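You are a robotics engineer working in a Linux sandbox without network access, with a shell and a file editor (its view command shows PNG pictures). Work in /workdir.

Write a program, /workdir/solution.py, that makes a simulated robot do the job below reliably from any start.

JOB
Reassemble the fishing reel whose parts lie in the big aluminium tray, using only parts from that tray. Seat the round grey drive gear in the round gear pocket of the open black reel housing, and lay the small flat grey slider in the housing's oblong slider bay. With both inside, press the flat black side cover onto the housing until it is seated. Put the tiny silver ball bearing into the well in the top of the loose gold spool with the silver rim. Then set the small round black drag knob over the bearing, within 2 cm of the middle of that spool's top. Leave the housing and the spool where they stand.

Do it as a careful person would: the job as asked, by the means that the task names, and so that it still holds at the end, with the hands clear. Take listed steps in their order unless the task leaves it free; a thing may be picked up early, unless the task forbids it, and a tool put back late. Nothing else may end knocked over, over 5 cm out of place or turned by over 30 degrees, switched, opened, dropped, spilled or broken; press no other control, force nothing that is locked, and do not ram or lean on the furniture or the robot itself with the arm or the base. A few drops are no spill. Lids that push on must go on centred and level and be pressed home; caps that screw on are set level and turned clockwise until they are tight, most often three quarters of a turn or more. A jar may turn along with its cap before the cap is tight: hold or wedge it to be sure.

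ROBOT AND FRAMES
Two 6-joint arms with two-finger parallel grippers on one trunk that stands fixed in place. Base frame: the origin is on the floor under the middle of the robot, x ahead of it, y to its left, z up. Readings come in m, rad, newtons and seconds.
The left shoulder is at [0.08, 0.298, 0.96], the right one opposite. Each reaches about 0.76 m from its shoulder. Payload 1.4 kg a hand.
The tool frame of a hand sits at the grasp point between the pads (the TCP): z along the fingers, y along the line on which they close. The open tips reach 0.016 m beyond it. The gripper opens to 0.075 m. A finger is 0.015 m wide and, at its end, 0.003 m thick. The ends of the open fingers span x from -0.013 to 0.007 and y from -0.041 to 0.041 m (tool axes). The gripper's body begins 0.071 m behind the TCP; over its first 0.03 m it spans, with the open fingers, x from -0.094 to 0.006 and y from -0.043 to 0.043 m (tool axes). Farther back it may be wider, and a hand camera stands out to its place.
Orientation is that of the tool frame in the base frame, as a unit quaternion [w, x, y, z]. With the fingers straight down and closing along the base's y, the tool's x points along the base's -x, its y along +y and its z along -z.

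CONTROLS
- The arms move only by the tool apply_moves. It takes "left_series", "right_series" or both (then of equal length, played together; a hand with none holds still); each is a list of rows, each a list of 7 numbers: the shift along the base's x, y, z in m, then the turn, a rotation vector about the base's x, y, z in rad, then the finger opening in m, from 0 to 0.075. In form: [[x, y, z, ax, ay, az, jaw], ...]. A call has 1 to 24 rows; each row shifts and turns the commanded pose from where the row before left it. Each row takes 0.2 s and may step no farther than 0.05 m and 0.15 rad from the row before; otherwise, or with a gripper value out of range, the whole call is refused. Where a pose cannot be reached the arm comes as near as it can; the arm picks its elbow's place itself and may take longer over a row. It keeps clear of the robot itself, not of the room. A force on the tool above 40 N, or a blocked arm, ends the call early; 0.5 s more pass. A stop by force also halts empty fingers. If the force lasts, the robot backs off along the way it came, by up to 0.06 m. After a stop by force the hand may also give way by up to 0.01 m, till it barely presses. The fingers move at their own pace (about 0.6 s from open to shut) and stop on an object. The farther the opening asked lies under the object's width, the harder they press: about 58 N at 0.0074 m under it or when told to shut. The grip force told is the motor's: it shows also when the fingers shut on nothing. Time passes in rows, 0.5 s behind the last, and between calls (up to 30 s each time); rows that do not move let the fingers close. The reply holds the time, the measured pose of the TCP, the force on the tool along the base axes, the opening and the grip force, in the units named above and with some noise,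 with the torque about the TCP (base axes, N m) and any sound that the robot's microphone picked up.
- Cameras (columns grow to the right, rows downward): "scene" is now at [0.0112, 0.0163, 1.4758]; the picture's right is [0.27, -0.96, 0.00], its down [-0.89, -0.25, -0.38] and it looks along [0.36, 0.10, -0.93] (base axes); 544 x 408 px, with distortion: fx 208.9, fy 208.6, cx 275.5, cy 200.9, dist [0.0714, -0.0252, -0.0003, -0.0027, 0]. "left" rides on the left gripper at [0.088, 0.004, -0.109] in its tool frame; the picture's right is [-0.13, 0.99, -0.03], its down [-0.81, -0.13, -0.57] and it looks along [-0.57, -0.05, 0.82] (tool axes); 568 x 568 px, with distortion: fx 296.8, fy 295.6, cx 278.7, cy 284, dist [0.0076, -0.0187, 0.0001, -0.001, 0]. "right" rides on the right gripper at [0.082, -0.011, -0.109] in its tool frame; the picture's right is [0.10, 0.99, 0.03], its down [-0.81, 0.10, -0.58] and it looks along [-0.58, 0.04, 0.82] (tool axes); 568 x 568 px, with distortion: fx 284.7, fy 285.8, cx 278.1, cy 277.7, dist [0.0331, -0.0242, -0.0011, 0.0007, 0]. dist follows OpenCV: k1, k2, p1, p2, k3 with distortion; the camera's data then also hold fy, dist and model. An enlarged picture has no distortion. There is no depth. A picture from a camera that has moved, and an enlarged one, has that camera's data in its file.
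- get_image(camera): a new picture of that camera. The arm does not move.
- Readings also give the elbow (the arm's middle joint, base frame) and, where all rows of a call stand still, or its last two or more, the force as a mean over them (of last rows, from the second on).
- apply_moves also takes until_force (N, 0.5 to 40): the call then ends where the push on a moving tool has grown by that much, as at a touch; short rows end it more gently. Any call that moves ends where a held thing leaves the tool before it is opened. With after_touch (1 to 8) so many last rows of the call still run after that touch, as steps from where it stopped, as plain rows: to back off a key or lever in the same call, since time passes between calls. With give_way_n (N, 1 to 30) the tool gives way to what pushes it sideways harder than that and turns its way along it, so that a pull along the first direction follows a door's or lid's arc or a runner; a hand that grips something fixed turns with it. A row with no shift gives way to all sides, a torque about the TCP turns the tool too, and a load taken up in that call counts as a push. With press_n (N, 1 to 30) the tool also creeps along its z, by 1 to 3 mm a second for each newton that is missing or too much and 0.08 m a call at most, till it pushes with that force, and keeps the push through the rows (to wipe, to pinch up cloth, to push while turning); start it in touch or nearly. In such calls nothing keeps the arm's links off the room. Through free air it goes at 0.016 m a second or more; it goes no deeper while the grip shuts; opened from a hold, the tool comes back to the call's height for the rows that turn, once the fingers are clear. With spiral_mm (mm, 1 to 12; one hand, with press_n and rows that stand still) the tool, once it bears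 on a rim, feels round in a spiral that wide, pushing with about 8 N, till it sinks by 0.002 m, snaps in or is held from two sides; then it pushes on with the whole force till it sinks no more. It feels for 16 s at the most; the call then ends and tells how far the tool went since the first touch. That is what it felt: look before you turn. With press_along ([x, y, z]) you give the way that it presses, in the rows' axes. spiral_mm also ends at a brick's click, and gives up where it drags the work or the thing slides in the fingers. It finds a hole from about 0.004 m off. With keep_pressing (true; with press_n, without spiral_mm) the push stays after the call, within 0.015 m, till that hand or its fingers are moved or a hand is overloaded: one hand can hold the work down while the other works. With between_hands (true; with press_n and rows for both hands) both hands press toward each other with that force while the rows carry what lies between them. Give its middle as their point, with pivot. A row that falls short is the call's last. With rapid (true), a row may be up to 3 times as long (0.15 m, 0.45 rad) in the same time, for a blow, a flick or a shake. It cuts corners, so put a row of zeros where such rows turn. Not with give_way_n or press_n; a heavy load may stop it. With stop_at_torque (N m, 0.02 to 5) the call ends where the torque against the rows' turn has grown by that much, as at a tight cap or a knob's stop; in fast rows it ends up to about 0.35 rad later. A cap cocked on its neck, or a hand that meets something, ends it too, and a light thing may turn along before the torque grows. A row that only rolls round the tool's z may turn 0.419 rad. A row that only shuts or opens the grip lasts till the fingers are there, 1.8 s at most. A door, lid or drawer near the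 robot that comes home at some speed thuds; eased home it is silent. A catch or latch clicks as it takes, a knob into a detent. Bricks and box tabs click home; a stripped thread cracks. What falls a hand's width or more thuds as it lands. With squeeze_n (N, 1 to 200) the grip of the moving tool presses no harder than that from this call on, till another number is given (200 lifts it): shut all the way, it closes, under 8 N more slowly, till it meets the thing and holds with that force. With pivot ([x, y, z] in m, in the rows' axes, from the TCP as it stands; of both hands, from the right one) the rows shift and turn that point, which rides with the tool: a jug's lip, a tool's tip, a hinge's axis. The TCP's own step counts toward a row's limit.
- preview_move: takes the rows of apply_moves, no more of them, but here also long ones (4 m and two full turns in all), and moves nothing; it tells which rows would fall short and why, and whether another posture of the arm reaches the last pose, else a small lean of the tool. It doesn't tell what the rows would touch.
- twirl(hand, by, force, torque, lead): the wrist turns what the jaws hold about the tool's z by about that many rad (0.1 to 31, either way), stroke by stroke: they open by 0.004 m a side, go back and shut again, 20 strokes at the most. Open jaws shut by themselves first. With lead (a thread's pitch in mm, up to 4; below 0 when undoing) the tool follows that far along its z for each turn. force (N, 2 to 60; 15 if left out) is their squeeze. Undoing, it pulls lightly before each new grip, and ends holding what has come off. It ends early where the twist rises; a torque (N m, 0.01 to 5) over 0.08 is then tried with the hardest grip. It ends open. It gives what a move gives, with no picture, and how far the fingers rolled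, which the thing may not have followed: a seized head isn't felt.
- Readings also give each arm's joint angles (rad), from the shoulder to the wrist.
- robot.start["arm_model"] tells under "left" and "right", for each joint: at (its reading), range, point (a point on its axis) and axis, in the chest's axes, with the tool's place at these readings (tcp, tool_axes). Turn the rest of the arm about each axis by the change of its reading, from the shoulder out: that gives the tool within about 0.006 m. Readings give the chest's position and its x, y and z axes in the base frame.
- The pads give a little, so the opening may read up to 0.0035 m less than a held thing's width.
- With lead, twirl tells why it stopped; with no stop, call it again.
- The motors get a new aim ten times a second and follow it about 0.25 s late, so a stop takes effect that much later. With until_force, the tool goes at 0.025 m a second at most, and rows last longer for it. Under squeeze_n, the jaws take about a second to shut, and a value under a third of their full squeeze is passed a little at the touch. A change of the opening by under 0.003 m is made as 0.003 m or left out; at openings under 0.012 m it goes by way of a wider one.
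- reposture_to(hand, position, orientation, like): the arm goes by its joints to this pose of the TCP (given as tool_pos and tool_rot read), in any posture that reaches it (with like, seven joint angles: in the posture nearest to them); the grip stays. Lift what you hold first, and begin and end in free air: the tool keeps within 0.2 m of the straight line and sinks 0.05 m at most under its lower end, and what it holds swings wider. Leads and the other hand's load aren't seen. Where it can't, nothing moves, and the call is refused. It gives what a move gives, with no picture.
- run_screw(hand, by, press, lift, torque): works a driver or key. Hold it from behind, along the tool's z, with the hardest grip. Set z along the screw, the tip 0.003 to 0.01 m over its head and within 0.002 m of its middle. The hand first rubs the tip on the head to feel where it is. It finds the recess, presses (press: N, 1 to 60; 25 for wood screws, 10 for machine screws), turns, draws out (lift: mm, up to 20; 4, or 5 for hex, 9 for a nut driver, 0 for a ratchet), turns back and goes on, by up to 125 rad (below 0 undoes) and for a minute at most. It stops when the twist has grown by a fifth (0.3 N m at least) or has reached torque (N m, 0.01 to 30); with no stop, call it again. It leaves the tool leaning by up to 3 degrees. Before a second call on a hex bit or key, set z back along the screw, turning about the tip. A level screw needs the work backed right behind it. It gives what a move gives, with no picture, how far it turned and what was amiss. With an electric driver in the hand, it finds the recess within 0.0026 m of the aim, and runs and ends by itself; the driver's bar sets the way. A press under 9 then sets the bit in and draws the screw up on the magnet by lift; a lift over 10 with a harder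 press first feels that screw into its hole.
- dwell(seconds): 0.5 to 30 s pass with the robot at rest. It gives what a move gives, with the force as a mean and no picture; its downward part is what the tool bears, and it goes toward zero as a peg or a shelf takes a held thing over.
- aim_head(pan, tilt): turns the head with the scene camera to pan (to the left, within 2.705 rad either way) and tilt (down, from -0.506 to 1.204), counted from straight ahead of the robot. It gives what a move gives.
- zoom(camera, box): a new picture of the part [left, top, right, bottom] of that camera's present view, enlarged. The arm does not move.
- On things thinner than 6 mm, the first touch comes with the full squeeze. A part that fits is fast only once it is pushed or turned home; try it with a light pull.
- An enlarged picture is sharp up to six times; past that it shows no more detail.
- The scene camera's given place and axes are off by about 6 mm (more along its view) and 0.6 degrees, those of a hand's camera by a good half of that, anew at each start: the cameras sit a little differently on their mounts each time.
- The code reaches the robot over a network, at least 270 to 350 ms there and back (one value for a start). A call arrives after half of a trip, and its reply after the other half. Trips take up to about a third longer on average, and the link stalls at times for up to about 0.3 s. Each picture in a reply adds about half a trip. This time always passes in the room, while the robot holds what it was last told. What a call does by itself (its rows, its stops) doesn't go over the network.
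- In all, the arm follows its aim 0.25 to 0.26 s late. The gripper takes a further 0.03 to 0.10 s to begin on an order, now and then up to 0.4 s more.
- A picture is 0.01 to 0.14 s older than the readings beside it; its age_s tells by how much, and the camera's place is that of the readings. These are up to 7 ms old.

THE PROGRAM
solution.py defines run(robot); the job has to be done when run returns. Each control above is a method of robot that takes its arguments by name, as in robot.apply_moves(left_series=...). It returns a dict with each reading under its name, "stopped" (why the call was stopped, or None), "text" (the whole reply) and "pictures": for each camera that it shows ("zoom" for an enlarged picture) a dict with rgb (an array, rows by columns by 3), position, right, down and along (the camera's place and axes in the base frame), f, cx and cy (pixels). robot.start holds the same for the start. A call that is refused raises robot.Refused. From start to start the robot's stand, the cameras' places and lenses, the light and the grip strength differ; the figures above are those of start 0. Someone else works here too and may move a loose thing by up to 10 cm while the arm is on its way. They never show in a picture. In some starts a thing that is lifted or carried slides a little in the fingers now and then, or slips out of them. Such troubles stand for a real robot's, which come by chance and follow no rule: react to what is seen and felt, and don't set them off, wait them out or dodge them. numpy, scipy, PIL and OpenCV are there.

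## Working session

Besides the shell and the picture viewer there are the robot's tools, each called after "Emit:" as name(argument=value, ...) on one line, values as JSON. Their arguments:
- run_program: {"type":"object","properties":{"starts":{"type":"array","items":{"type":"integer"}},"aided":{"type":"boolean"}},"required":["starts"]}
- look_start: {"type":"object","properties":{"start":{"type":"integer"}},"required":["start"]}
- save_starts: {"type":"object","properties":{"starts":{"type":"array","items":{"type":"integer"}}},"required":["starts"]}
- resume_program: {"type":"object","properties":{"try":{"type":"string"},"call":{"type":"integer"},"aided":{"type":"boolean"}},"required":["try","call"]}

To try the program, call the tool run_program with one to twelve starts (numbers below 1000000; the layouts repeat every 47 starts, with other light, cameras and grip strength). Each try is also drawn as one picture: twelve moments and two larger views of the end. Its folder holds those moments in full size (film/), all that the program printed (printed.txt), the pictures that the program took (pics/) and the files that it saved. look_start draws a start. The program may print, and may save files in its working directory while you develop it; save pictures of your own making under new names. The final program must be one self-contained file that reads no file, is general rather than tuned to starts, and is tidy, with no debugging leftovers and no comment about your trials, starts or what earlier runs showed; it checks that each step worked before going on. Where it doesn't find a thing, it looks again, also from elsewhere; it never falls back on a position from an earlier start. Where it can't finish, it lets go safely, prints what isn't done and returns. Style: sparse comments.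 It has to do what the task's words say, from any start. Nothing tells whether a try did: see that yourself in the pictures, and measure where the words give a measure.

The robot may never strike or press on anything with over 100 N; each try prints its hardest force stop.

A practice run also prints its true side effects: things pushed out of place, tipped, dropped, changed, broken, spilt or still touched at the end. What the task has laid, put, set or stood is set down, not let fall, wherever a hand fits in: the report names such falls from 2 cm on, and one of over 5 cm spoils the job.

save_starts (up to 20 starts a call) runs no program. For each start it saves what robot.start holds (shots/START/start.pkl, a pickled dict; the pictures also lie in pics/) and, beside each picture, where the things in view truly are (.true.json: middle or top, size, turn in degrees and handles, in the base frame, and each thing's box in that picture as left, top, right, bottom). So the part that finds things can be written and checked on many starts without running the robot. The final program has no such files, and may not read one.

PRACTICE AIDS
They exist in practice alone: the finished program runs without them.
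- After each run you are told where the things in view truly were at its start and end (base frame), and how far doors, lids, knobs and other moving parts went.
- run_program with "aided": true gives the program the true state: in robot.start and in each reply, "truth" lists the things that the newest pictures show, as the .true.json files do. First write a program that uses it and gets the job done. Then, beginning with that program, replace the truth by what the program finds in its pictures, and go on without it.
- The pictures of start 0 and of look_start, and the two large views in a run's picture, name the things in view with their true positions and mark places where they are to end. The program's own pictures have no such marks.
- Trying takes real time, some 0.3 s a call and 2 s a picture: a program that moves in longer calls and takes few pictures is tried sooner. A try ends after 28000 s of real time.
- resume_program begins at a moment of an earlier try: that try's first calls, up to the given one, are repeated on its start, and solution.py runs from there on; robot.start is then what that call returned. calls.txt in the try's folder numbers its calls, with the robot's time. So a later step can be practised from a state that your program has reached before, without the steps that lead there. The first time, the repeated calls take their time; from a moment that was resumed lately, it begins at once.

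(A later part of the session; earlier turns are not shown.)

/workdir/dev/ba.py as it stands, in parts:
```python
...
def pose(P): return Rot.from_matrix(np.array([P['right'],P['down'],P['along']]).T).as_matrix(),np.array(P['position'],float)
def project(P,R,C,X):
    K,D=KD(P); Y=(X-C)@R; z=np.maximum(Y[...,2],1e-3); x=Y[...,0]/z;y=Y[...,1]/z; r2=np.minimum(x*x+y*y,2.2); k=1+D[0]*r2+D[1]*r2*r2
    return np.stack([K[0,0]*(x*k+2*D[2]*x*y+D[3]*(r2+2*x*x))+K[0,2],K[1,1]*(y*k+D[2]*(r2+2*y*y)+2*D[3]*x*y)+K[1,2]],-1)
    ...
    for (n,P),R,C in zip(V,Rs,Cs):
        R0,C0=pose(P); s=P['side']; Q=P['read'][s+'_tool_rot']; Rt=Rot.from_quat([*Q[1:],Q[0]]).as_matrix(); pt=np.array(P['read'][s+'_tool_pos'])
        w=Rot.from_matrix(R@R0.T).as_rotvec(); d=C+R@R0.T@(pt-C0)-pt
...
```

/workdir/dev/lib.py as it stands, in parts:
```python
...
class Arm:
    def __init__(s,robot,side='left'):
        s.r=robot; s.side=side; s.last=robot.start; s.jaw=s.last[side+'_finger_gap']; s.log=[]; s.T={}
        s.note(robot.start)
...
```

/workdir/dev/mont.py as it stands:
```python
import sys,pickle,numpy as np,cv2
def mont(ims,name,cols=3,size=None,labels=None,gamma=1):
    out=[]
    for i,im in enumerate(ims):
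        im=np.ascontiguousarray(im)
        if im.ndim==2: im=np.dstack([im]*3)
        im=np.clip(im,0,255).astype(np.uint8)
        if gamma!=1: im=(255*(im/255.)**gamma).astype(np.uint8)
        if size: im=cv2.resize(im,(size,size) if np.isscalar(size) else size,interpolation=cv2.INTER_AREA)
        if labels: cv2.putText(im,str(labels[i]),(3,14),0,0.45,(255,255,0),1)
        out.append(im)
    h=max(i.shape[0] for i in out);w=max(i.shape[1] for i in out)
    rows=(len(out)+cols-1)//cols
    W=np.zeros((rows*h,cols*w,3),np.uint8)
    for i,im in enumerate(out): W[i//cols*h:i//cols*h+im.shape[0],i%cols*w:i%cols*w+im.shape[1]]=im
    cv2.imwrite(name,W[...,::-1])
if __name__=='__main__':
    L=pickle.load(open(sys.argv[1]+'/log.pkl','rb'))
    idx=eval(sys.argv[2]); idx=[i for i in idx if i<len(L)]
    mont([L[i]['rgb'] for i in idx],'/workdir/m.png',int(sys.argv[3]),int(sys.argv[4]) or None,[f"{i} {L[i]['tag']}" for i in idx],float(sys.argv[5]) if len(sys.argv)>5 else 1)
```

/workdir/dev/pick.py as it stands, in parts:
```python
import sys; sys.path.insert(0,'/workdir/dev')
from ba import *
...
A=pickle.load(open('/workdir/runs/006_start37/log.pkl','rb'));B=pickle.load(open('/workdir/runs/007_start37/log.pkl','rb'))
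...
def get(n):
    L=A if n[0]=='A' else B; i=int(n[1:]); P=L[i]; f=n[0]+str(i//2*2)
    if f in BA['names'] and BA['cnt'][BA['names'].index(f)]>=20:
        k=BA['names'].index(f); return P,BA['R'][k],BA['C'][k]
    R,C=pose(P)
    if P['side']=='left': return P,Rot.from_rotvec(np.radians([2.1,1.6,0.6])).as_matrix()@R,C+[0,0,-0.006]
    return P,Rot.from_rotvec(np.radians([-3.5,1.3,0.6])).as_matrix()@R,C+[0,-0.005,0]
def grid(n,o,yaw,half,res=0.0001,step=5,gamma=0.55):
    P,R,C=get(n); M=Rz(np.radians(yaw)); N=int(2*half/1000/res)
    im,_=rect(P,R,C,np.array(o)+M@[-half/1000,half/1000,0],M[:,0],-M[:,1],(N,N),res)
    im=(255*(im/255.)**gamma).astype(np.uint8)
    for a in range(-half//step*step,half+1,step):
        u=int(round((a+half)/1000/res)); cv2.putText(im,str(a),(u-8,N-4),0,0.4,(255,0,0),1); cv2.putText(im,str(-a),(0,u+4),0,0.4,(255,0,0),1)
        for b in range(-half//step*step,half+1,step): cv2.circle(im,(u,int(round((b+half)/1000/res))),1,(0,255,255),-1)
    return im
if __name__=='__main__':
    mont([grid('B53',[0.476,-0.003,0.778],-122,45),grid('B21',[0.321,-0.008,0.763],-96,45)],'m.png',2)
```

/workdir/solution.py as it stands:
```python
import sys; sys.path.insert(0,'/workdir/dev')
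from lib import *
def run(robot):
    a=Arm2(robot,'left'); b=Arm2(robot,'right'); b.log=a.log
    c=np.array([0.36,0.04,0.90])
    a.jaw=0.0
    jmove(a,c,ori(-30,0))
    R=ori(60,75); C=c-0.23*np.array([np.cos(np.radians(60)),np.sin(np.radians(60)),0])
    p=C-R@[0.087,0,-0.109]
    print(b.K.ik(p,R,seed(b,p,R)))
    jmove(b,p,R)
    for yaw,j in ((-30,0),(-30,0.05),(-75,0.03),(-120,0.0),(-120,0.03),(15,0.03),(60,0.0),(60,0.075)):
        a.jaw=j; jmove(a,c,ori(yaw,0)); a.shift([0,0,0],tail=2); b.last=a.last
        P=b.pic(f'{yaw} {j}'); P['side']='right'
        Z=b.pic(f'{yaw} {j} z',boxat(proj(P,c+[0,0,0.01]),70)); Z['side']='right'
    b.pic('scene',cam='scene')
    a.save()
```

View /workdir/m.png

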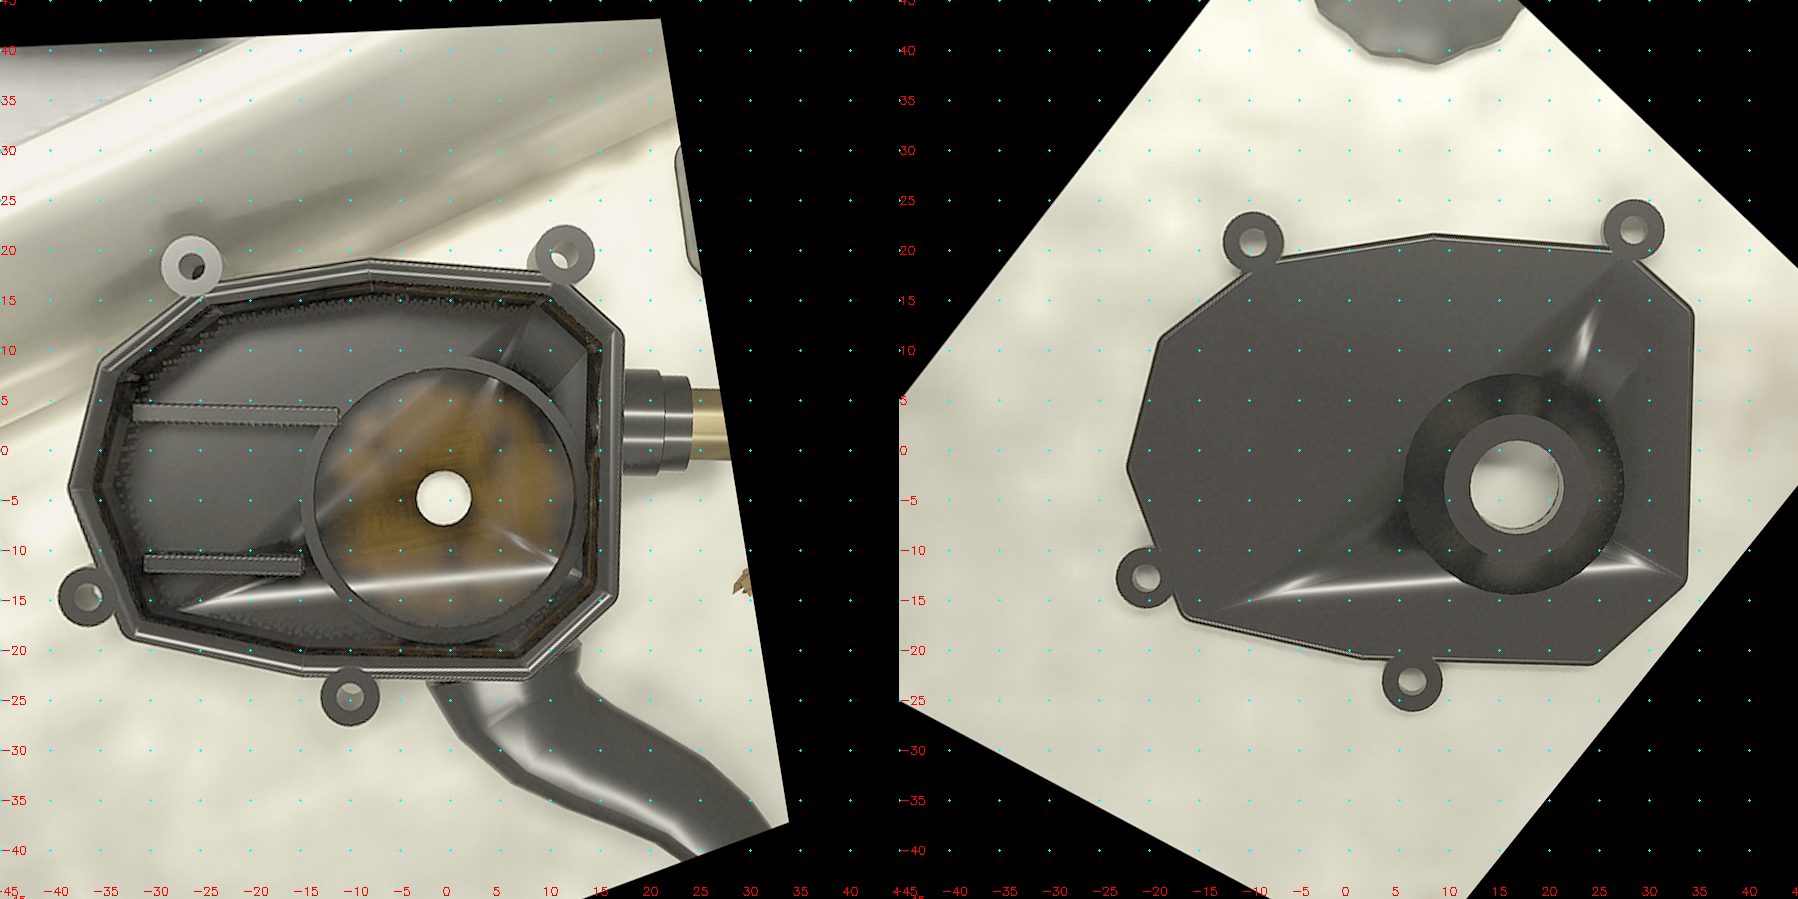

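```bash
cd /workdir; sed -i "s/s.jaw=s.last\[side+'_finger_gap'\]/s.jaw=0.075/" dev/lib.py; sed -i 's/c=np.array(\[0.36,0.04,0.90\])/c=np.array([0.40,0.10,0.90])/' solution.py
```

```text
(no output)
```

Emit:
run_program(starts=[1], aided=true)

```text
start 1: the program ran to its end; ended at 47 s after 36 calls; force stops 0; side effects: none; picture: runs/009_start1/film.png
truly, at the start (base frame, m): main drive gear middle [0.585, -0.085, 0.762], turned -57.0 degrees; gear pocket top [0.56, 0.073, 0.756], turned -114.0 degrees; oscillation slider middle [0.574, 0.027, 0.758], turned -100.0 degrees; slider bay top [0.569, 0.089, 0.761], turned -114.0 degrees; open reel housing middle [0.538, 0.068, 0.762], turned -114.0 degrees; large ball bearing middle [0.394, -0.003, 0.756], turned -84.0 degrees; gold spool well top [0.399, 0.126, 0.777], turned -88.0 degrees; loose drag knob middle [0.458, 0.055, 0.759], turned 129.0 degrees; gold spool middle [0.399, 0.126, 0.77], turned -88.0 degrees; green handled pliers handle middle [0.42, -0.363, 0.756], turned to 0.0 degrees (shut 0.0, open 32.0); green handled pliers middle [0.429, -0.352, 0.756], turned -179.0 degrees; small blue pliers handle middle [0.455, -0.314, 0.755], turned to 0.0 degrees (shut 0.0, open 32.0); reel side cover middle [0.408, 0.05, 0.758], turned -88.0 degrees; small blue pliers middle [0.465, -0.305, 0.755], turned 171.0 degrees; stubby screwdriver middle [0.428, -0.249, 0.763], turned -174.0 degrees; folded used tissue middle [0.481, 0.123, 0.756], its own corners [[0.474, 0.155, 0.754], [0.471, 0.154, 0.754], [0.471, 0.154, 0.755], [0.474, 0.155, 0.755]], 29% lying open
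truly, at the end (base frame, m): gear pocket top [0.56, 0.073, 0.756], turned -114.0 degrees; oscillation slider middle [0.574, 0.027, 0.758], turned -100.0 degrees; slider bay top [0.569, 0.089, 0.761], turned -114.0 degrees; open reel housing middle [0.538, 0.068, 0.762], turned -114.0 degrees; large ball bearing middle [0.394, -0.003, 0.756], turned -84.0 degrees; gold spool well top [0.399, 0.126, 0.777], turned -88.0 degrees; loose drag knob middle [0.458, 0.055, 0.759], turned 129.0 degrees; gold spool middle [0.399, 0.126, 0.77], turned -88.0 degrees; reel side cover middle [0.408, 0.05, 0.758], turned -88.0 degrees; folded used tissue middle [0.481, 0.123, 0.756], its own corners [[0.474, 0.155, 0.754], [0.471, 0.154, 0.754], [0.471, 0.154, 0.755], [0.474, 0.155, 0.755]], 29% lying open; aluminium work tray middle [0.474, 0.003, 0.764], turned -88.0 degrees; greasy tissue shred middle [0.446, -0.015, 0.757], turned -171.0 degrees; greasy tissue shred middle [0.482, 0.0, 0.755], turned 165.0 degrees; greasy tissue shred middle [0.387, -0.037, 0.756], turned -128.0 degrees; sandpaper strip middle [0.435, -0.038, 0.754], turned -136.0 degrees; greasy tissue shred middle [0.462, -0.045, 0.757], turned -169.0 degrees
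truly, parts that move: green handled pliers handle turns from 0 (shut) to 32 (open) degrees: 0 at the start, 0 to 0 on the way, 0 at the end; small blue pliers handle turns from 0 (shut) to 32 (open) degrees: 0 at the start, 0 to 0 on the way, 0 at the end
(array([ 0.7 , -0.01,  2.52, -0.66,  1.24, -0.09]), np.True_)
```

```bash
cd /workdir; python3 dev/mont.py runs/009_start1 "[0,1,5,7,9,14]" 3 0 0.6
```

```text
(no output)
```

View /workdir/m.png

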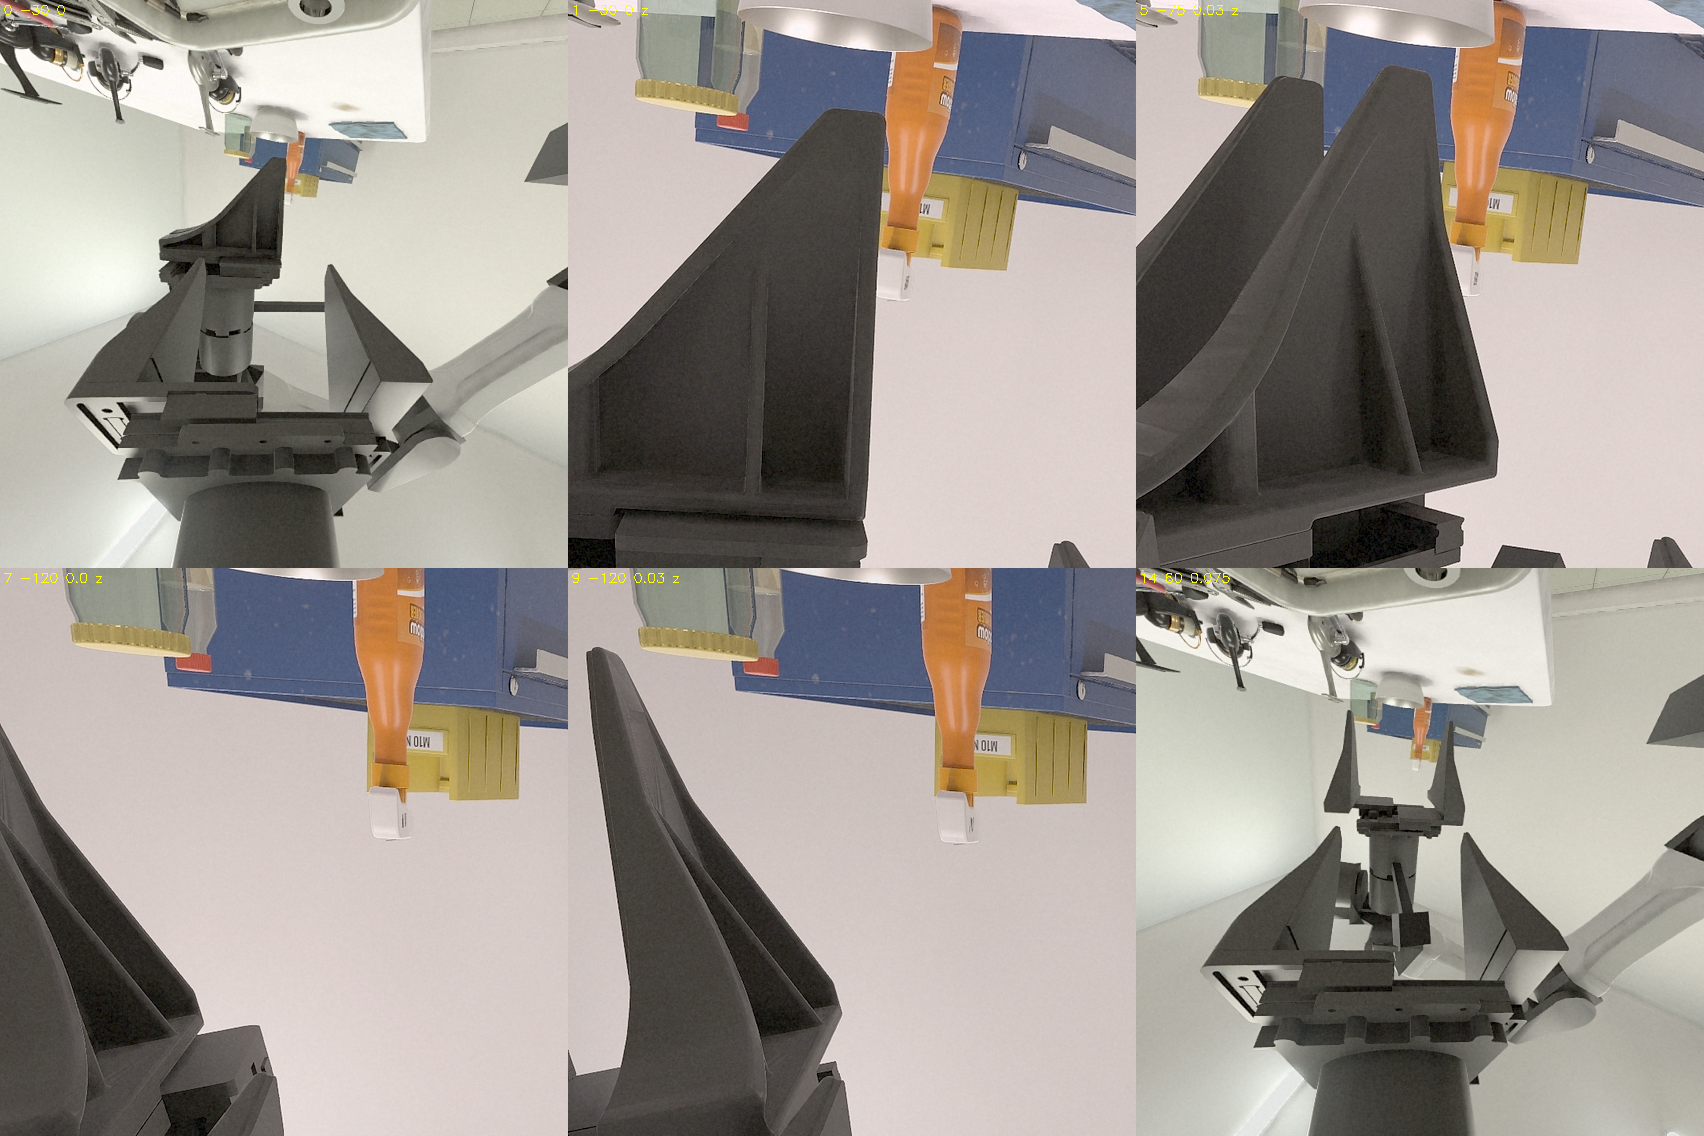

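```bash
cd /workdir; python3 - <<'E'
import sys; sys.path.insert(0,'dev')
from pick import *
mont([grid('A33',[0.482,-0.055,0.763],-108,20,0.0000667,gamma=1),grid('B45',[0.373,-0.015,0.764],166,20,0.0000667,gamma=0.8),grid('B52',[0.476,-0.003,0.7695],-122,80,0.000266,10,gamma=0.6)],'m.png',3)
E
```

```text
(no output)
```

View /workdir/m.png

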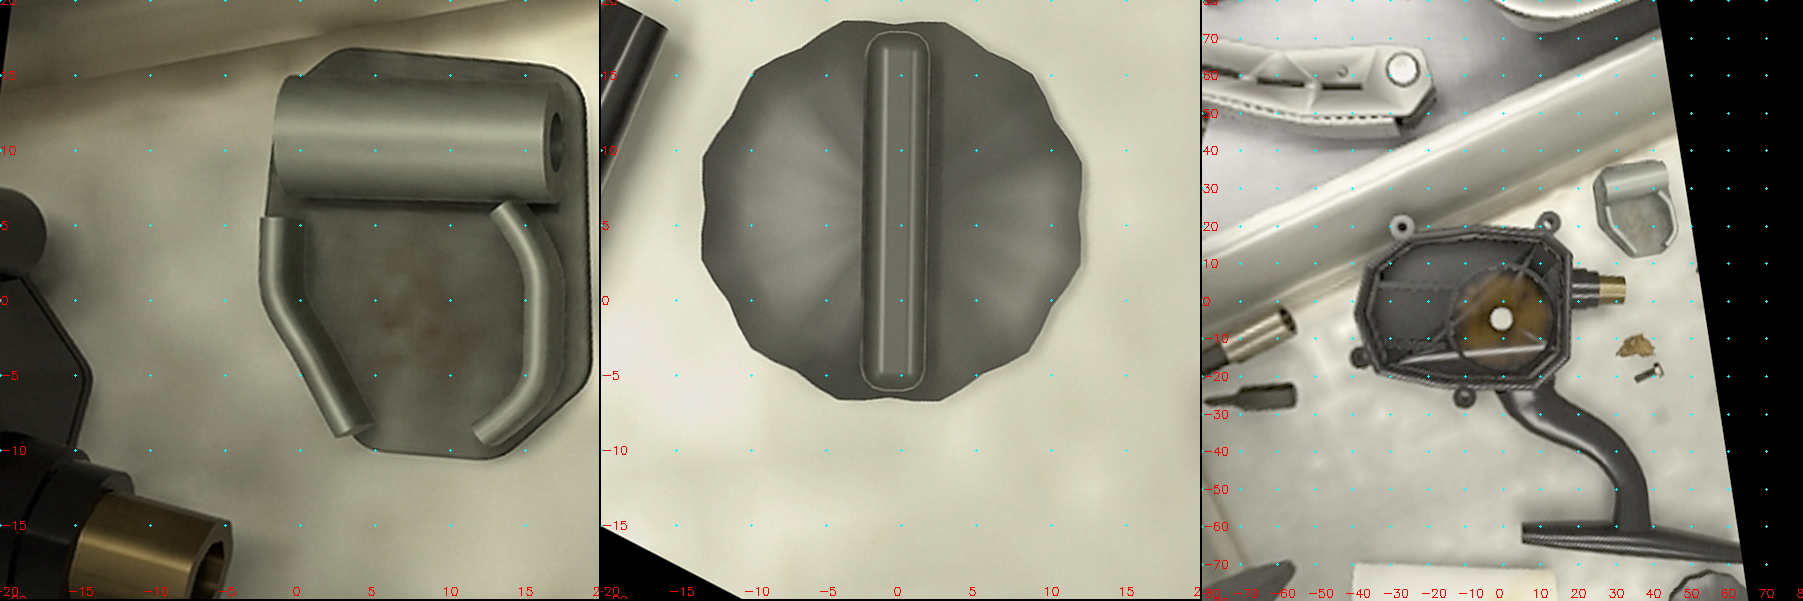

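```bash
cd /workdir; cat > dev/shapes.py <<'E'
import numpy as np
from scipy.spatial import ConvexHull
def ring(r,z,c=(0,0),n=24,ph=0):
    a=(np.arange(n)+ph)*2*np.pi/n; r=r*np.sqrt(2*np.pi/n/np.sin(2*np.pi/n))
    return np.c_[c[0]+r*np.cos(a),c[1]+r*np.sin(a),np.full(n,z)]
def lathe(prof,c=(0,0),n=24,ph=0): return np.vstack([ring(r,z,c,n,ph) for r,z in prof])
def prism(xy,z0,z1): xy=np.reshape(xy,(-1,2)); return np.vstack([np.c_[xy,np.full(len(xy),z)] for z in (z0,z1)])
def rod(r,x0,x1,y,z,n=16): return lathe([(r,x0),(r,x1)],(y,z),n)[:,[2,0,1]]
def tube(path,z):
    path=np.reshape(path,(-1,4)); t=np.gradient(path[:,:2],axis=0); t/=np.linalg.norm(t,axis=1)[:,None]; a=np.arange(12)*np.pi/6
    R=[np.c_[x-ty*w*np.cos(a),y+tx*w*np.cos(a),z+h*np.sin(a)] for (x,y,w,h),(tx,ty) in zip(path,t)]
    return [np.vstack(p) for p in zip(R,R[1:])]
def rot2(p,d): c,s=np.cos(np.radians(d)),np.sin(np.radians(d)); return np.array(p,float)@np.array([[c,s],[-s,c]])
P0=dict(
 out=rot2(np.array([(34.3,13.8),(27.8,19.8),(8.3,21.6),(-8.8,18.8),(-19.1,11.2),(-22.3,-1.8),(-16.7,-16.7),(1.2,-21.0),(24.5,-21.5),(33.8,-12.9)])-[16.5,-3.4],1.2),
 ears=rot2(np.array([(28.3,22.1),(-9.7,20.8),(-20.4,-12.7),(6.2,-23.1)])-[16.5,-3.4],1.2),
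 ear=[3.05,1.4], hz=[0.5,17,7,17,1.0], cz=[0.2,2,0,2.6,9,11,7,4.4],
 neck=[7.5,8.5,5.3,25,3.6,33],
 stem=[(8,-18,7.5,5),(12,-24.5,6.3,4.5),(20,-30,5.5,4),(28,-35,5,4),(33,-42,4.5,4),(34.5,-49,4.2,4),(35,-56,4.2,4)], stemz=[8.5,8.5],
 foot=[(5.5,-58,2.2,5),(20,-58.5,3.2,6.5),(35,-59.5,3.6,7),(50,-61,3.2,6.5),(68,-63,2.2,5)],
 gear=[13.4,0,4,4,17,3], knob=[12.3,0,3,3,4.5,2.1,11.8,10],
 spool=[21.5,30,31.5,12,32,21.3,0.3,13,15,2.5,23], bear=[5.5,4,4.5,3.2],
 plate=[(-4,-13.3),(5,-13.3),(11,-7),(10.3,11),(8.3,13.3),(-6.5,13.3),(-10,9),(-11,-3)], sl=[0,2,4,-9,9,8,4.2,6],
 r1=[(-8.5,2.5),(-8.5,-2.5),(-3.5,-11.5)], r2=[(6,3),(9,-1),(9,-7.5),(5.3,-11.5)],
)
P0={k:np.array(v,float) for k,v in P0.items()}
def wall(path,w,z0,z1):
    t=np.gradient(path,axis=0); t/=np.linalg.norm(t,axis=1)[:,None]; n=np.c_[-t[:,1],t[:,0]]
    R=[np.array([[*(p+a*w*m),z] for a,z in ((-1,z0),(1,z0),(-1,z1-w),(1,z1-w),(-.7,z1-.3*w),(.7,z1-.3*w),(0,z1))]) for p,m in zip(path,n)]
    return [np.vstack(p) for p in zip(R,R[1:])]
def build(name,p):
    if name=='housing':
        h=p['hz'];n=p['neck']
        return [prism(p['out']*h[4],h[0],h[1])]+[lathe([(p['ear'][0],h[2]),(p['ear'][0],h[3])],e,16) for e in p['ears']]+[rod(n[2],17,n[3],n[0],n[1]),rod(n[4],24,n[5],n[0],n[1])]+tube(p['stem'],p['stemz'][0])+[np.vstack(tube(p['foot'],p['stemz'][1]))],[ring(p['ear'][1],h[3],e,12) for e in p['ears']]
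    if name=='cover':
        c=p['cz']
        return [prism(p['out'],c[0],c[1])]+[lathe([(p['ear'][0],c[2]),(p['ear'][0],c[3])],e,16) for e in p['ears']]+[lathe([(c[5],c[1]),(c[6],c[4])])],[ring(p['ear'][1],c[3],e,12) for e in p['ears']]+[ring(c[7],c[4])]
    if name=='gear':
        g=p['gear']; return [lathe([(g[0],g[1]),(g[0],g[2])],n=32),lathe([(g[3],g[2]),(g[3],g[4])])],[ring(g[5],g[4])]
    if name=='knob':
        k=p['knob']; return [lathe([(k[0],k[1]),(k[0],k[2]),(k[3],k[4])],n=12,ph=.5),prism([(k[5],k[6]),(-k[5],k[6]),(-k[5],-k[6]),(k[5],-k[6])],k[2],k[7])],[]
    if name=='spool':
        s=p['spool']; return [lathe([(s[0],s[1]),(s[0],s[2])],n=48),lathe([(s[5],s[6]),(s[5],s[7])],n=48),lathe([(s[8],s[7]),(s[8],s[1])],n=32)],[ring(s[3],max(s[4],s[2]),n=32)]
    if name=='bearing':
        b=p['bear']; return [lathe([(b[0],0),(b[0],b[1])])],[ring(b[2],b[1]),ring(b[3],b[1])]
    if name=='slider':
        s=p['sl']; return [prism(p['plate'],s[0],s[1]),rod(s[2],s[3],s[4],s[5],s[6])]+wall(p['r1'],1.2,s[1],s[7])+wall(p['r2'],1.2,s[1],s[7]),[]
class Model:
    def __init__(s,solids,loops,step=0.7):
        s.V=np.vstack(solids+loops); E=[];planes=[];s.first=[];o=0
        for k,v in enumerate(solids):
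            h=ConvexHull(v); s.first.append(sum(map(len,planes))); planes.append(np.unique(h.equations.round(5),axis=0))
            for f,(tri,nb) in enumerate(zip(h.simplices,h.neighbors)):
                for i,g in enumerate(nb):
                    n1,n2=h.equations[f,:3],h.equations[g,:3]
                    if g>f and n1@n2<0.99999: E.append((o+tri[i-1],o+tri[i-2],n1,n2,n1@n2<0.72,k))
            o+=len(v)
        up=np.array([0,0,1.])
        for v in loops:
            E+=[(o+i,o+(i+1)%len(v),up,up,True,-1) for i in range(len(v))]; o+=len(v)
        S=[]
        for a,b,n1,n2,c,k in E:
            n=max(1,round(np.linalg.norm(s.V[a]-s.V[b])/step)); S+=[(a,b,(i+.5)/n,n1,n2,c,k) for i in range(n)]
        s.a,s.b,s.t,s.n1,s.n2,s.crease,s.own=map(np.array,zip(*S)); s.planes=np.vstack(planes)
        s.X=s.pts(s.V); s.T=s.V[s.b]-s.V[s.a]; s.T/=np.linalg.norm(s.T,axis=1)[:,None]
    def pts(s,V): return V[s.a]*(1-s.t[:,None])+V[s.b]*s.t[:,None]
    def hit(s,eye,X,grow=0):
        den=(X-eye)@s.planes[:,:3].T; num=grow-(s.planes[:,:3]@eye+s.planes[:,3]); t=num/np.where(np.abs(den)<1e-9,1e-9,den)
        t0=np.maximum.reduceat(np.where(den<0,t,-np.inf),s.first,axis=1); t1=np.minimum.reduceat(np.where(den>=0,t,np.inf),s.first,axis=1)
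        return np.where((t0<t1)&(t1>0),t0,np.inf).min(1)
    def edges(s,eye):
        d=eye-s.X; f1=(d*s.n1).sum(1)>0; f2=(d*s.n2).sum(1)>0
        i=np.flatnonzero((f1!=f2)|(f1&s.crease)); i=i[s.hit(eye,s.X[i],-0.05)>1]
        N=np.cross(s.T[i],d[i]); l=np.linalg.norm(N,axis=1); N/=l[:,None]; N*=np.where((N*(s.n1+s.n2)[i]).sum(1)<0,-1,1)[:,None]
        k=l/np.linalg.norm(d[i],axis=1)>0.25; i=i[k];N=N[k]
        return i,N,np.isinf(s.hit(eye,s.X[i]+0.15*N))&np.isinf(s.hit(eye,s.X[i]+0.6*N))&(f1!=f2)[i]
E
python3 - <<'E'
import sys; sys.path.insert(0,'dev')
from pick import *
import pick
C4=pickle.load(open('runs/004_start5/log.pkl','rb'))
A.append(dict(C4[10],side='x')); 
g0=pick.get
pick.get=lambda n:(C4[10],*pose(C4[10])) if n=='C' else g0(n)
mont([grid('C',[0.479,0.07,0.772],-92,25,0.0000833,gamma=0.8),B[29]['rgb'],B[51]['rgb']],'m.png',3)
E
```

```text
(no output)
```

View /workdir/m.png

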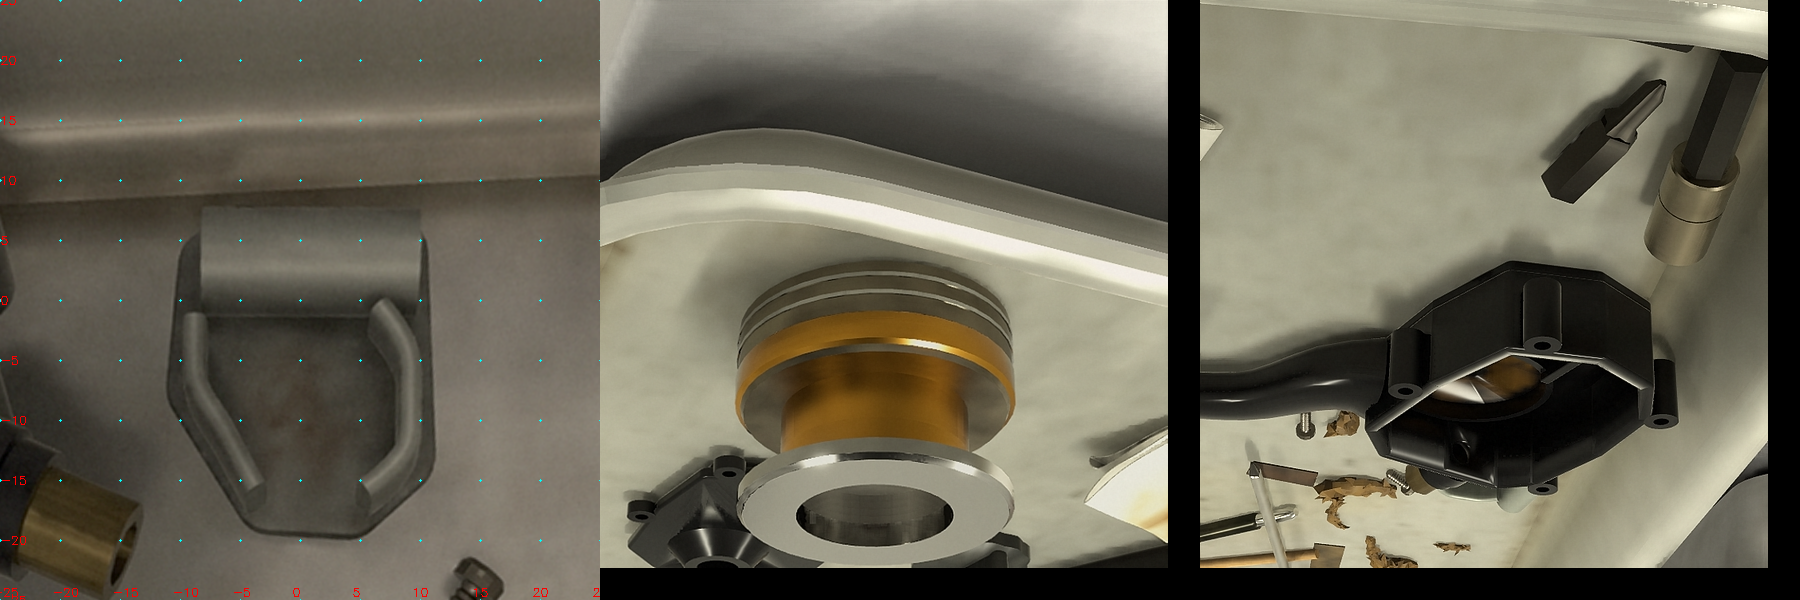

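```bash
cd /workdir; sed -i 's/ plate=\[.*\], sl=/ plate=[(-11,-1.9),(-4.5,-13),(5.5,-13.5),(11.2,-7.7),(10.5,11),(8.5,13.2),(-7,13.2),(-9.9,10)], sl=/' dev/shapes.py
cat > dev/eba.py <<'E'
import sys; sys.path.insert(0,'/workdir/dev')
from pick import *
from shapes import *
def gray(P):
    if 'g' not in P: P['g']=cv2.GaussianBlur(P['rgb'].astype(np.float32).mean(2),(0,0),0.7)
    return P['g']
def measure(g,uv,n,pol,L):
    o=np.arange(-L-1,L+1.01,0.5 if L<12 else 1); t=np.c_[-n[:,1],n[:,0]]; pr=0
    for a in (-1,0,1):
        m=(uv[:,None]+a*t[:,None]+o[None,:,None]*n[:,None]).astype(np.float32); pr=pr+cv2.remap(g,m[...,0],m[...,1],cv2.INTER_CUBIC,borderMode=cv2.BORDER_REPLICATE)/3
    h=o[1]-o[0]; d=(pr[:,2:]-pr[:,:-2])/(2*h); d=np.where(pol[:,None],d,np.abs(d)); o=o[1:-1]
    c=d[:,1:-1]; pk=(c>=d[:,:-2])&(c>d[:,2:])&(c>1.2)
    sc=pk*np.sqrt(np.maximum(c,0)/(pr[:,2:-2]+20))*np.exp(-0.5*(o[1:-1]/(0.7*L))**2); k=sc.argmax(1); r=np.arange(len(k))
    a,b,c=d[r,k],d[r,k+1],d[r,k+2]
    return o[k+1]+h*np.clip(0.5*(a-c)/np.minimum(a-2*b+c,-1e-6),-.5,.5),np.where(sc[r,k]>0,b,0)
def omat(o): return Rz(o[2]),np.array([o[0],o[1],Z0])
Z0=760.7
def finger_mask(P,uv):
    r=P['read'];s=P['side'];Q=r[s+'_tool_rot'];Rt=Rot.from_quat([*Q[1:],Q[0]]).as_matrix();R,C=pose(P); m=np.zeros((568,568),np.uint8)
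    for sg in (1,-1):
        X=np.array([(x,sg*(y+r[s+'_finger_gap']*500),z) for x,y,z in [(10,-5,20),(10,8,20),(-20,-5,-8),(10,32,-58),(10,-5,-58),(-90,-5,-58),(-90,30,-58)]])/1000
        cv2.fillConvexPoly(m,cv2.convexHull(np.clip(project(P,R,C,X@Rt.T+r[s+'_tool_pos']),-2e4,2e4).astype(np.int32)),1)
    if 'dist' in P: m[375:]=1
    u=np.clip(uv.round().astype(int),0,567); return m[u[:,1],u[:,0]]>0
def samples(P,R,C,M,O):
    out=[]
    for n,m in M.items():
        Ro,to=omat(O[n]); c=project(P,R,C,to)
        if ((to-C)@R)[2]<30 or np.abs(c-284).max()>284+P['f']*(90 if n=='housing' else 40)/((to-C)@R)[2]: continue
        i,N,outer=m.edges((C-to)@Ro); X=m.X[i]@Ro.T+to; uv=project(P,R,C,X)
        k=(np.abs(uv-283.5).max(1)<279)&~finger_mask(P,uv)
        if 'dist' in P: k&=outer
        elif n in('housing','cover'): k&=outer|(m.own[i]==-1)|((m.own[i]>=1)&(m.own[i]<=5)&(m.X[i,2]>(16 if n=='housing' else 2)))
        for n2,m2 in M.items():
            if n2!=n and np.linalg.norm(O[n][:2]-O[n2][:2])<130: R2,t2=omat(O[n2]); k&=np.isinf(m2.hit((C-t2)@R2,(X-t2)@R2,0.7))
        if k.sum()<5: continue
        i,N,outer,X,uv=i[k],N[k]@Ro.T,outer[k],X[k],uv[k]
        t=project(P,R,C,X+0.05*m.T[i]@Ro.T)-uv; t/=np.linalg.norm(t,axis=1)[:,None]; nn=np.c_[-t[:,1],t[:,0]]
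        sc=((project(P,R,C,X+0.05*N)-uv)*nn).sum(1)/0.05; nn*=np.sign(sc)[:,None]
        out.append(dict(n=n,i=i,N=N,X=X,uv=uv,nn=nn,sc=np.abs(sc),pol=outer&(n in('housing','cover','knob'))&~((n=='housing')&(m.own[i]==6)),outer=outer))
    return out
def cat(S,k): return np.concatenate([s[k] for s in S])
def resid(P,s,L):
    d,st=measure(gray(P),s['uv'],s['nn'],s['pol'],L)
    w=np.minimum(st/8,1)*np.where(s['outer'],1,0.6)/(1+(d/(0.25*L))**2)
    return d/s['sc'],w/(0.05**2+(0.3/s['sc'])**2)
def fitcam(Ps,R,C,M,O,Ls):
    R0,C0=R,C
    for L in Ls:
        H=np.diag([1/.01**2]*3+[1/3.**2]*3)*L; g=-H@np.r_[Rot.from_matrix(R@R0.T).as_rotvec(),C-C0]
        for P in Ps:
            for s in samples(P,R,C,M,O):
                r,w=resid(P,s,max(2,L*np.median(s['sc']))); w=w/(1+L)**2; J=-np.c_[np.cross(s['X']-C,s['N']),s['N']]; H+=J.T@(J*w[:,None]); g+=J.T@(w*r)
        d=np.linalg.solve(H,g); R=Rot.from_rotvec(d[:3]).as_matrix()@R; C=C+d[3:]
    return R,C
def coarse(P,R,C,M,O):
    S=samples(P,R,C,M,O); k=cat(S,'pol'); X=cat(S,'X')[k][::2]; nn=cat(S,'nn')[k][::2]
    g=cv2.GaussianBlur(np.log(gray(P)+20),(0,0),1.5); gy,gx=np.gradient(g)
    D=np.array([(x,y,z) for x in np.arange(-20,21,1.) for y in np.arange(-20,21,1.) for z in (-9,-6,-3,0,3,6,9)])
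    u=np.clip(project(P,R,C+D[:,None],X).round().astype(int),0,567); sc=np.clip(gx[u[...,1],u[...,0]]*nn[:,0]+gy[u[...,1],u[...,0]]*nn[:,1],-.1,.2).sum(1)
    return C+D[sc.argmax()]
def overlay(P,R,C,M,O,up=1,gamma=0.7):
    im=cv2.resize((255*(P['rgb']/255.)**gamma).astype(np.uint8),None,fx=up,fy=up)
    for s in samples(P,R,C,M,O):
        for u,o in zip((s['uv']+.5)*up-.5,s['outer']): cv2.circle(im,(int(u[0]*16),int(u[1]*16)),10,(255,0,0) if o else (0,255,0),-1,cv2.LINE_AA,4)
    return im
O0={k:np.array([v[0],v[1],np.radians(v[2])]) for k,v in dict(housing=(475.7,-7,-122),gear=(477,-168,0),slider=(482,-55,-108),bearing=(306,-57,0),spool=(324,68,0),knob=(373,-15,166),cover=(*(np.array([321,-8])+rot2([10.5,-3],-96)),-96)).items()}
if __name__=='__main__':
    M={n:Model(*build(n,P0)) for n in O0}; V={}
    for n in [f'A{i}' for i in list(range(0,36,2))+[48,72,74,76,78,80,82]]+[f'B{i}' for i in range(0,54,2) if i not in (18,30,48)]:
        P,R,C=get(n); C=coarse(P,R,C*1000,M,O0); V[n]=fitcam([P],R,C,M,O0,[5,4,3,3,2,2,1.5,1.5,1])
    pickle.dump((V,O0,P0),open('e0.pkl','wb'))
    mont([overlay(get(n[0]+str(int(n[1:])+k))[0],*V[n],M,O0) for n,k in (('A10',0),('A12',1),('B12',1),('A26',1),('B26',1),('A78',1))],'m.png',3)
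E
time python3 dev/eba.py
```

```text
real	0m29.842s
user	0m40.221s
sys	0m5.812s
```

View /workdir/m.png

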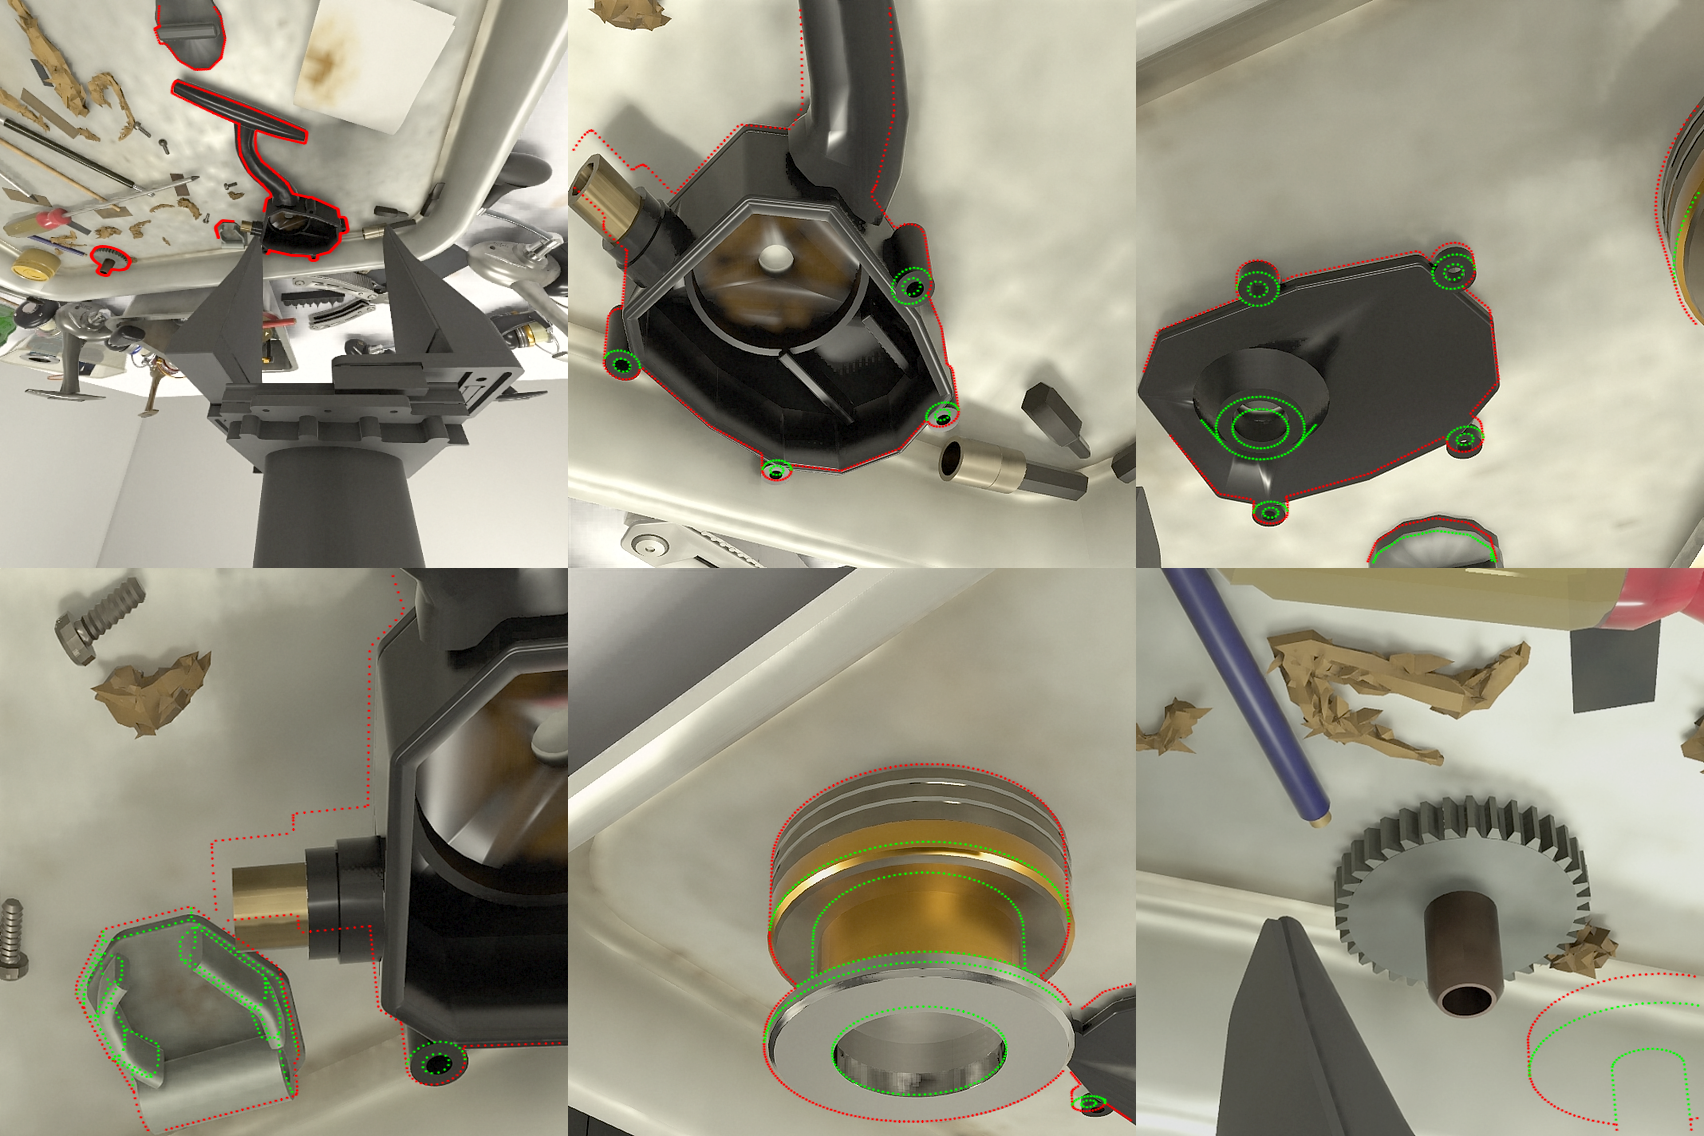

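```bash
cd /workdir; sed -i 's/neck=\[7.5,8.5,5.3,25,3.6,33\]/neck=[7.8,12,5.3,24.5,3.6,32]/; s/stemz=\[8.5,8.5\]/stemz=[9.5,9.5]/; s/cz=\[0.2,2,0,2.6,9/cz=[0.2,2,0.5,3.1,9/; s/spool=\[21.5,30,31.5,12,32,21.3,0.3,13,15/spool=[21.2,30,31.5,12,32,21.3,0.3,15,14.5/' dev/shapes.py
cat > dev/eba2.py <<'E'
from eba import *
def zoomof(n): return get(n[0]+str(int(n[1:])+1))[0]
def bundle(V,O,Pm,Ls,fixed=('hz4',)):
    keys=[(k,j) for k in Pm for j in range(Pm[k].size)]; names=list(V); on=list(O); nS=len(keys); nO=3*len(on); N=nS+nO+6*len(names)
    for L in Ls:
        M={n:Model(*build(n,Pm)) for n in O}; dV={}
        for n in O:
            D=[];idx=[]
            for a,(k,j) in enumerate(keys):
                Q=dict(Pm);Q[k]=Pm[k].copy();Q[k].flat[j]+=1e-3; s,l=build(n,Q); d=(np.vstack(s+l)-M[n].V)/1e-3
                if np.abs(d).max()>0: D.append(M[n].pts(d));idx.append(a)
            dV[n]=(np.array(D),idx)
        H=np.zeros((N,N));g=np.zeros(N); stat={}
        for a,(k,j) in enumerate(keys): w=(1e8 if f'{k}{j}' in fixed else 4); H[a,a]+=w+30; g[a]+=w*(P0[k].flat[j]-Pm[k].flat[j])
        for a,n in enumerate(on):
            w=np.array([300,300,1e5]); i=nS+3*a+np.arange(3); H[i,i]+=w; g[i]+=w*(O0[n]-O[n])
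        for v,n in enumerate(names):
            R,C=V[n]; ci=list(nS+nO+6*v+np.arange(6)); H[ci,ci]+=[1e4]*3+[1]*3; rr=[]
            for P in (get(n)[0],zoomof(n)):
                for s in samples(P,R,C,M,O):
                    r,w=resid(P,s,max(2,L*np.median(s['sc']))); w=w*0.1/(1+(L/0.5)**2); Ro,to=omat(O[s['n']]); D,idx=dV[s['n']]
                    if 'dist' in P: w*=0.3
                    else: rr.append(r[s['outer']&(w>0)])
                    J=np.c_[np.einsum('kni,ni->nk',D[:,s['i']],s['N']@Ro),s['N'][:,:2],np.cross(s['X']-to,s['N'])[:,2],-np.cross(s['X']-C,s['N']),-s['N']]
                    I=idx+list(nS+3*on.index(s['n'])+np.arange(3))+ci; H[np.ix_(I,I)]+=J.T@(J*w[:,None]); g[I]+=J.T@(w*r)
            stat[n]=np.median(np.abs(np.concatenate(rr))) if rr else 9
        d=np.linalg.solve(H,g)
        for a,(k,j) in enumerate(keys): Pm[k].flat[j]+=d[a]
        for a,n in enumerate(on): O[n]=O[n]+d[nS+3*a:nS+3*a+3]
        for v,n in enumerate(names): e=d[nS+nO+6*v:][:6]; V[n]=(Rot.from_rotvec(e[:3]).as_matrix()@V[n][0],V[n][1]+e[3:])
        print(L,round(np.median(list(stat.values())),3),end='; ')
    print({k:round(float(v),2) for k,v in stat.items() if v>0.07})
    Cov=np.linalg.inv(H)
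    return {n:H[nS+nO+6*v:,nS+nO+6*v:][:6,:6] for v,n in enumerate(names)}
if __name__=='__main__':
    V,_,_=pickle.load(open('e0.pkl','rb')); O=dict(O0); Pm={k:v.copy() for k,v in P0.items()}
    M={n:Model(*build(n,Pm)) for n in O}
    for n in ('A74','A76','A78','A80','A82'):
        P,R,C=get(n); R=Rot.from_rotvec(np.radians([-3.5,1.3,0.6])).as_matrix()@pose(P)[0]; C=pose(P)[1]*1000
        b=P['truth']['main drive gear']['box']; X=np.array([477,-168,765.])
        for _ in range(3):
            e=project(P,R,C,X)-[(b[0]+b[2])/2,(b[1]+b[3])/2]; J=np.array([project(P,R,C+d,X)-project(P,R,C,X) for d in np.eye(3)[:2]]).T; C[:2]-=np.linalg.solve(J,e)
        V[n]=fitcam([P],R,C,M,O,[8,6,5,4,3,3,2,2,1.5,1.5,1])
    info=bundle(V,O,Pm,[2,2,1.5,1.5,1.2,1,1,0.8,0.8,0.6,0.6,0.4,0.4,0.4])
    pickle.dump((V,O,Pm,info),open('e1.pkl','wb'))
    for k,v in Pm.items(): print(k,v.round(2).tolist())
    for k,v in O.items(): print(k,(v-O0[k])*[1,1,57.3])
    M={n:Model(*build(n,Pm)) for n in O}
    mont([overlay(zoomof(n),*V[n],M,O) for n in ('A10','B14','A32','B42','B26','A78')],'m.png',3)
E
time python3 dev/eba2.py
```

```text
Traceback (most recent call last):
  File "/workdir/dev/eba2.py", line 40, in <module>
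    b=P['truth']['main drive gear']['box']; X=np.array([477,-168,765.])
      ~~~~~~~~~~~~~~~~~~~~~~~~~~~~~^^^^^^^
KeyError: 'box'

real	0m0.541s
user	0m0.606s
sys	0m0.126s
```

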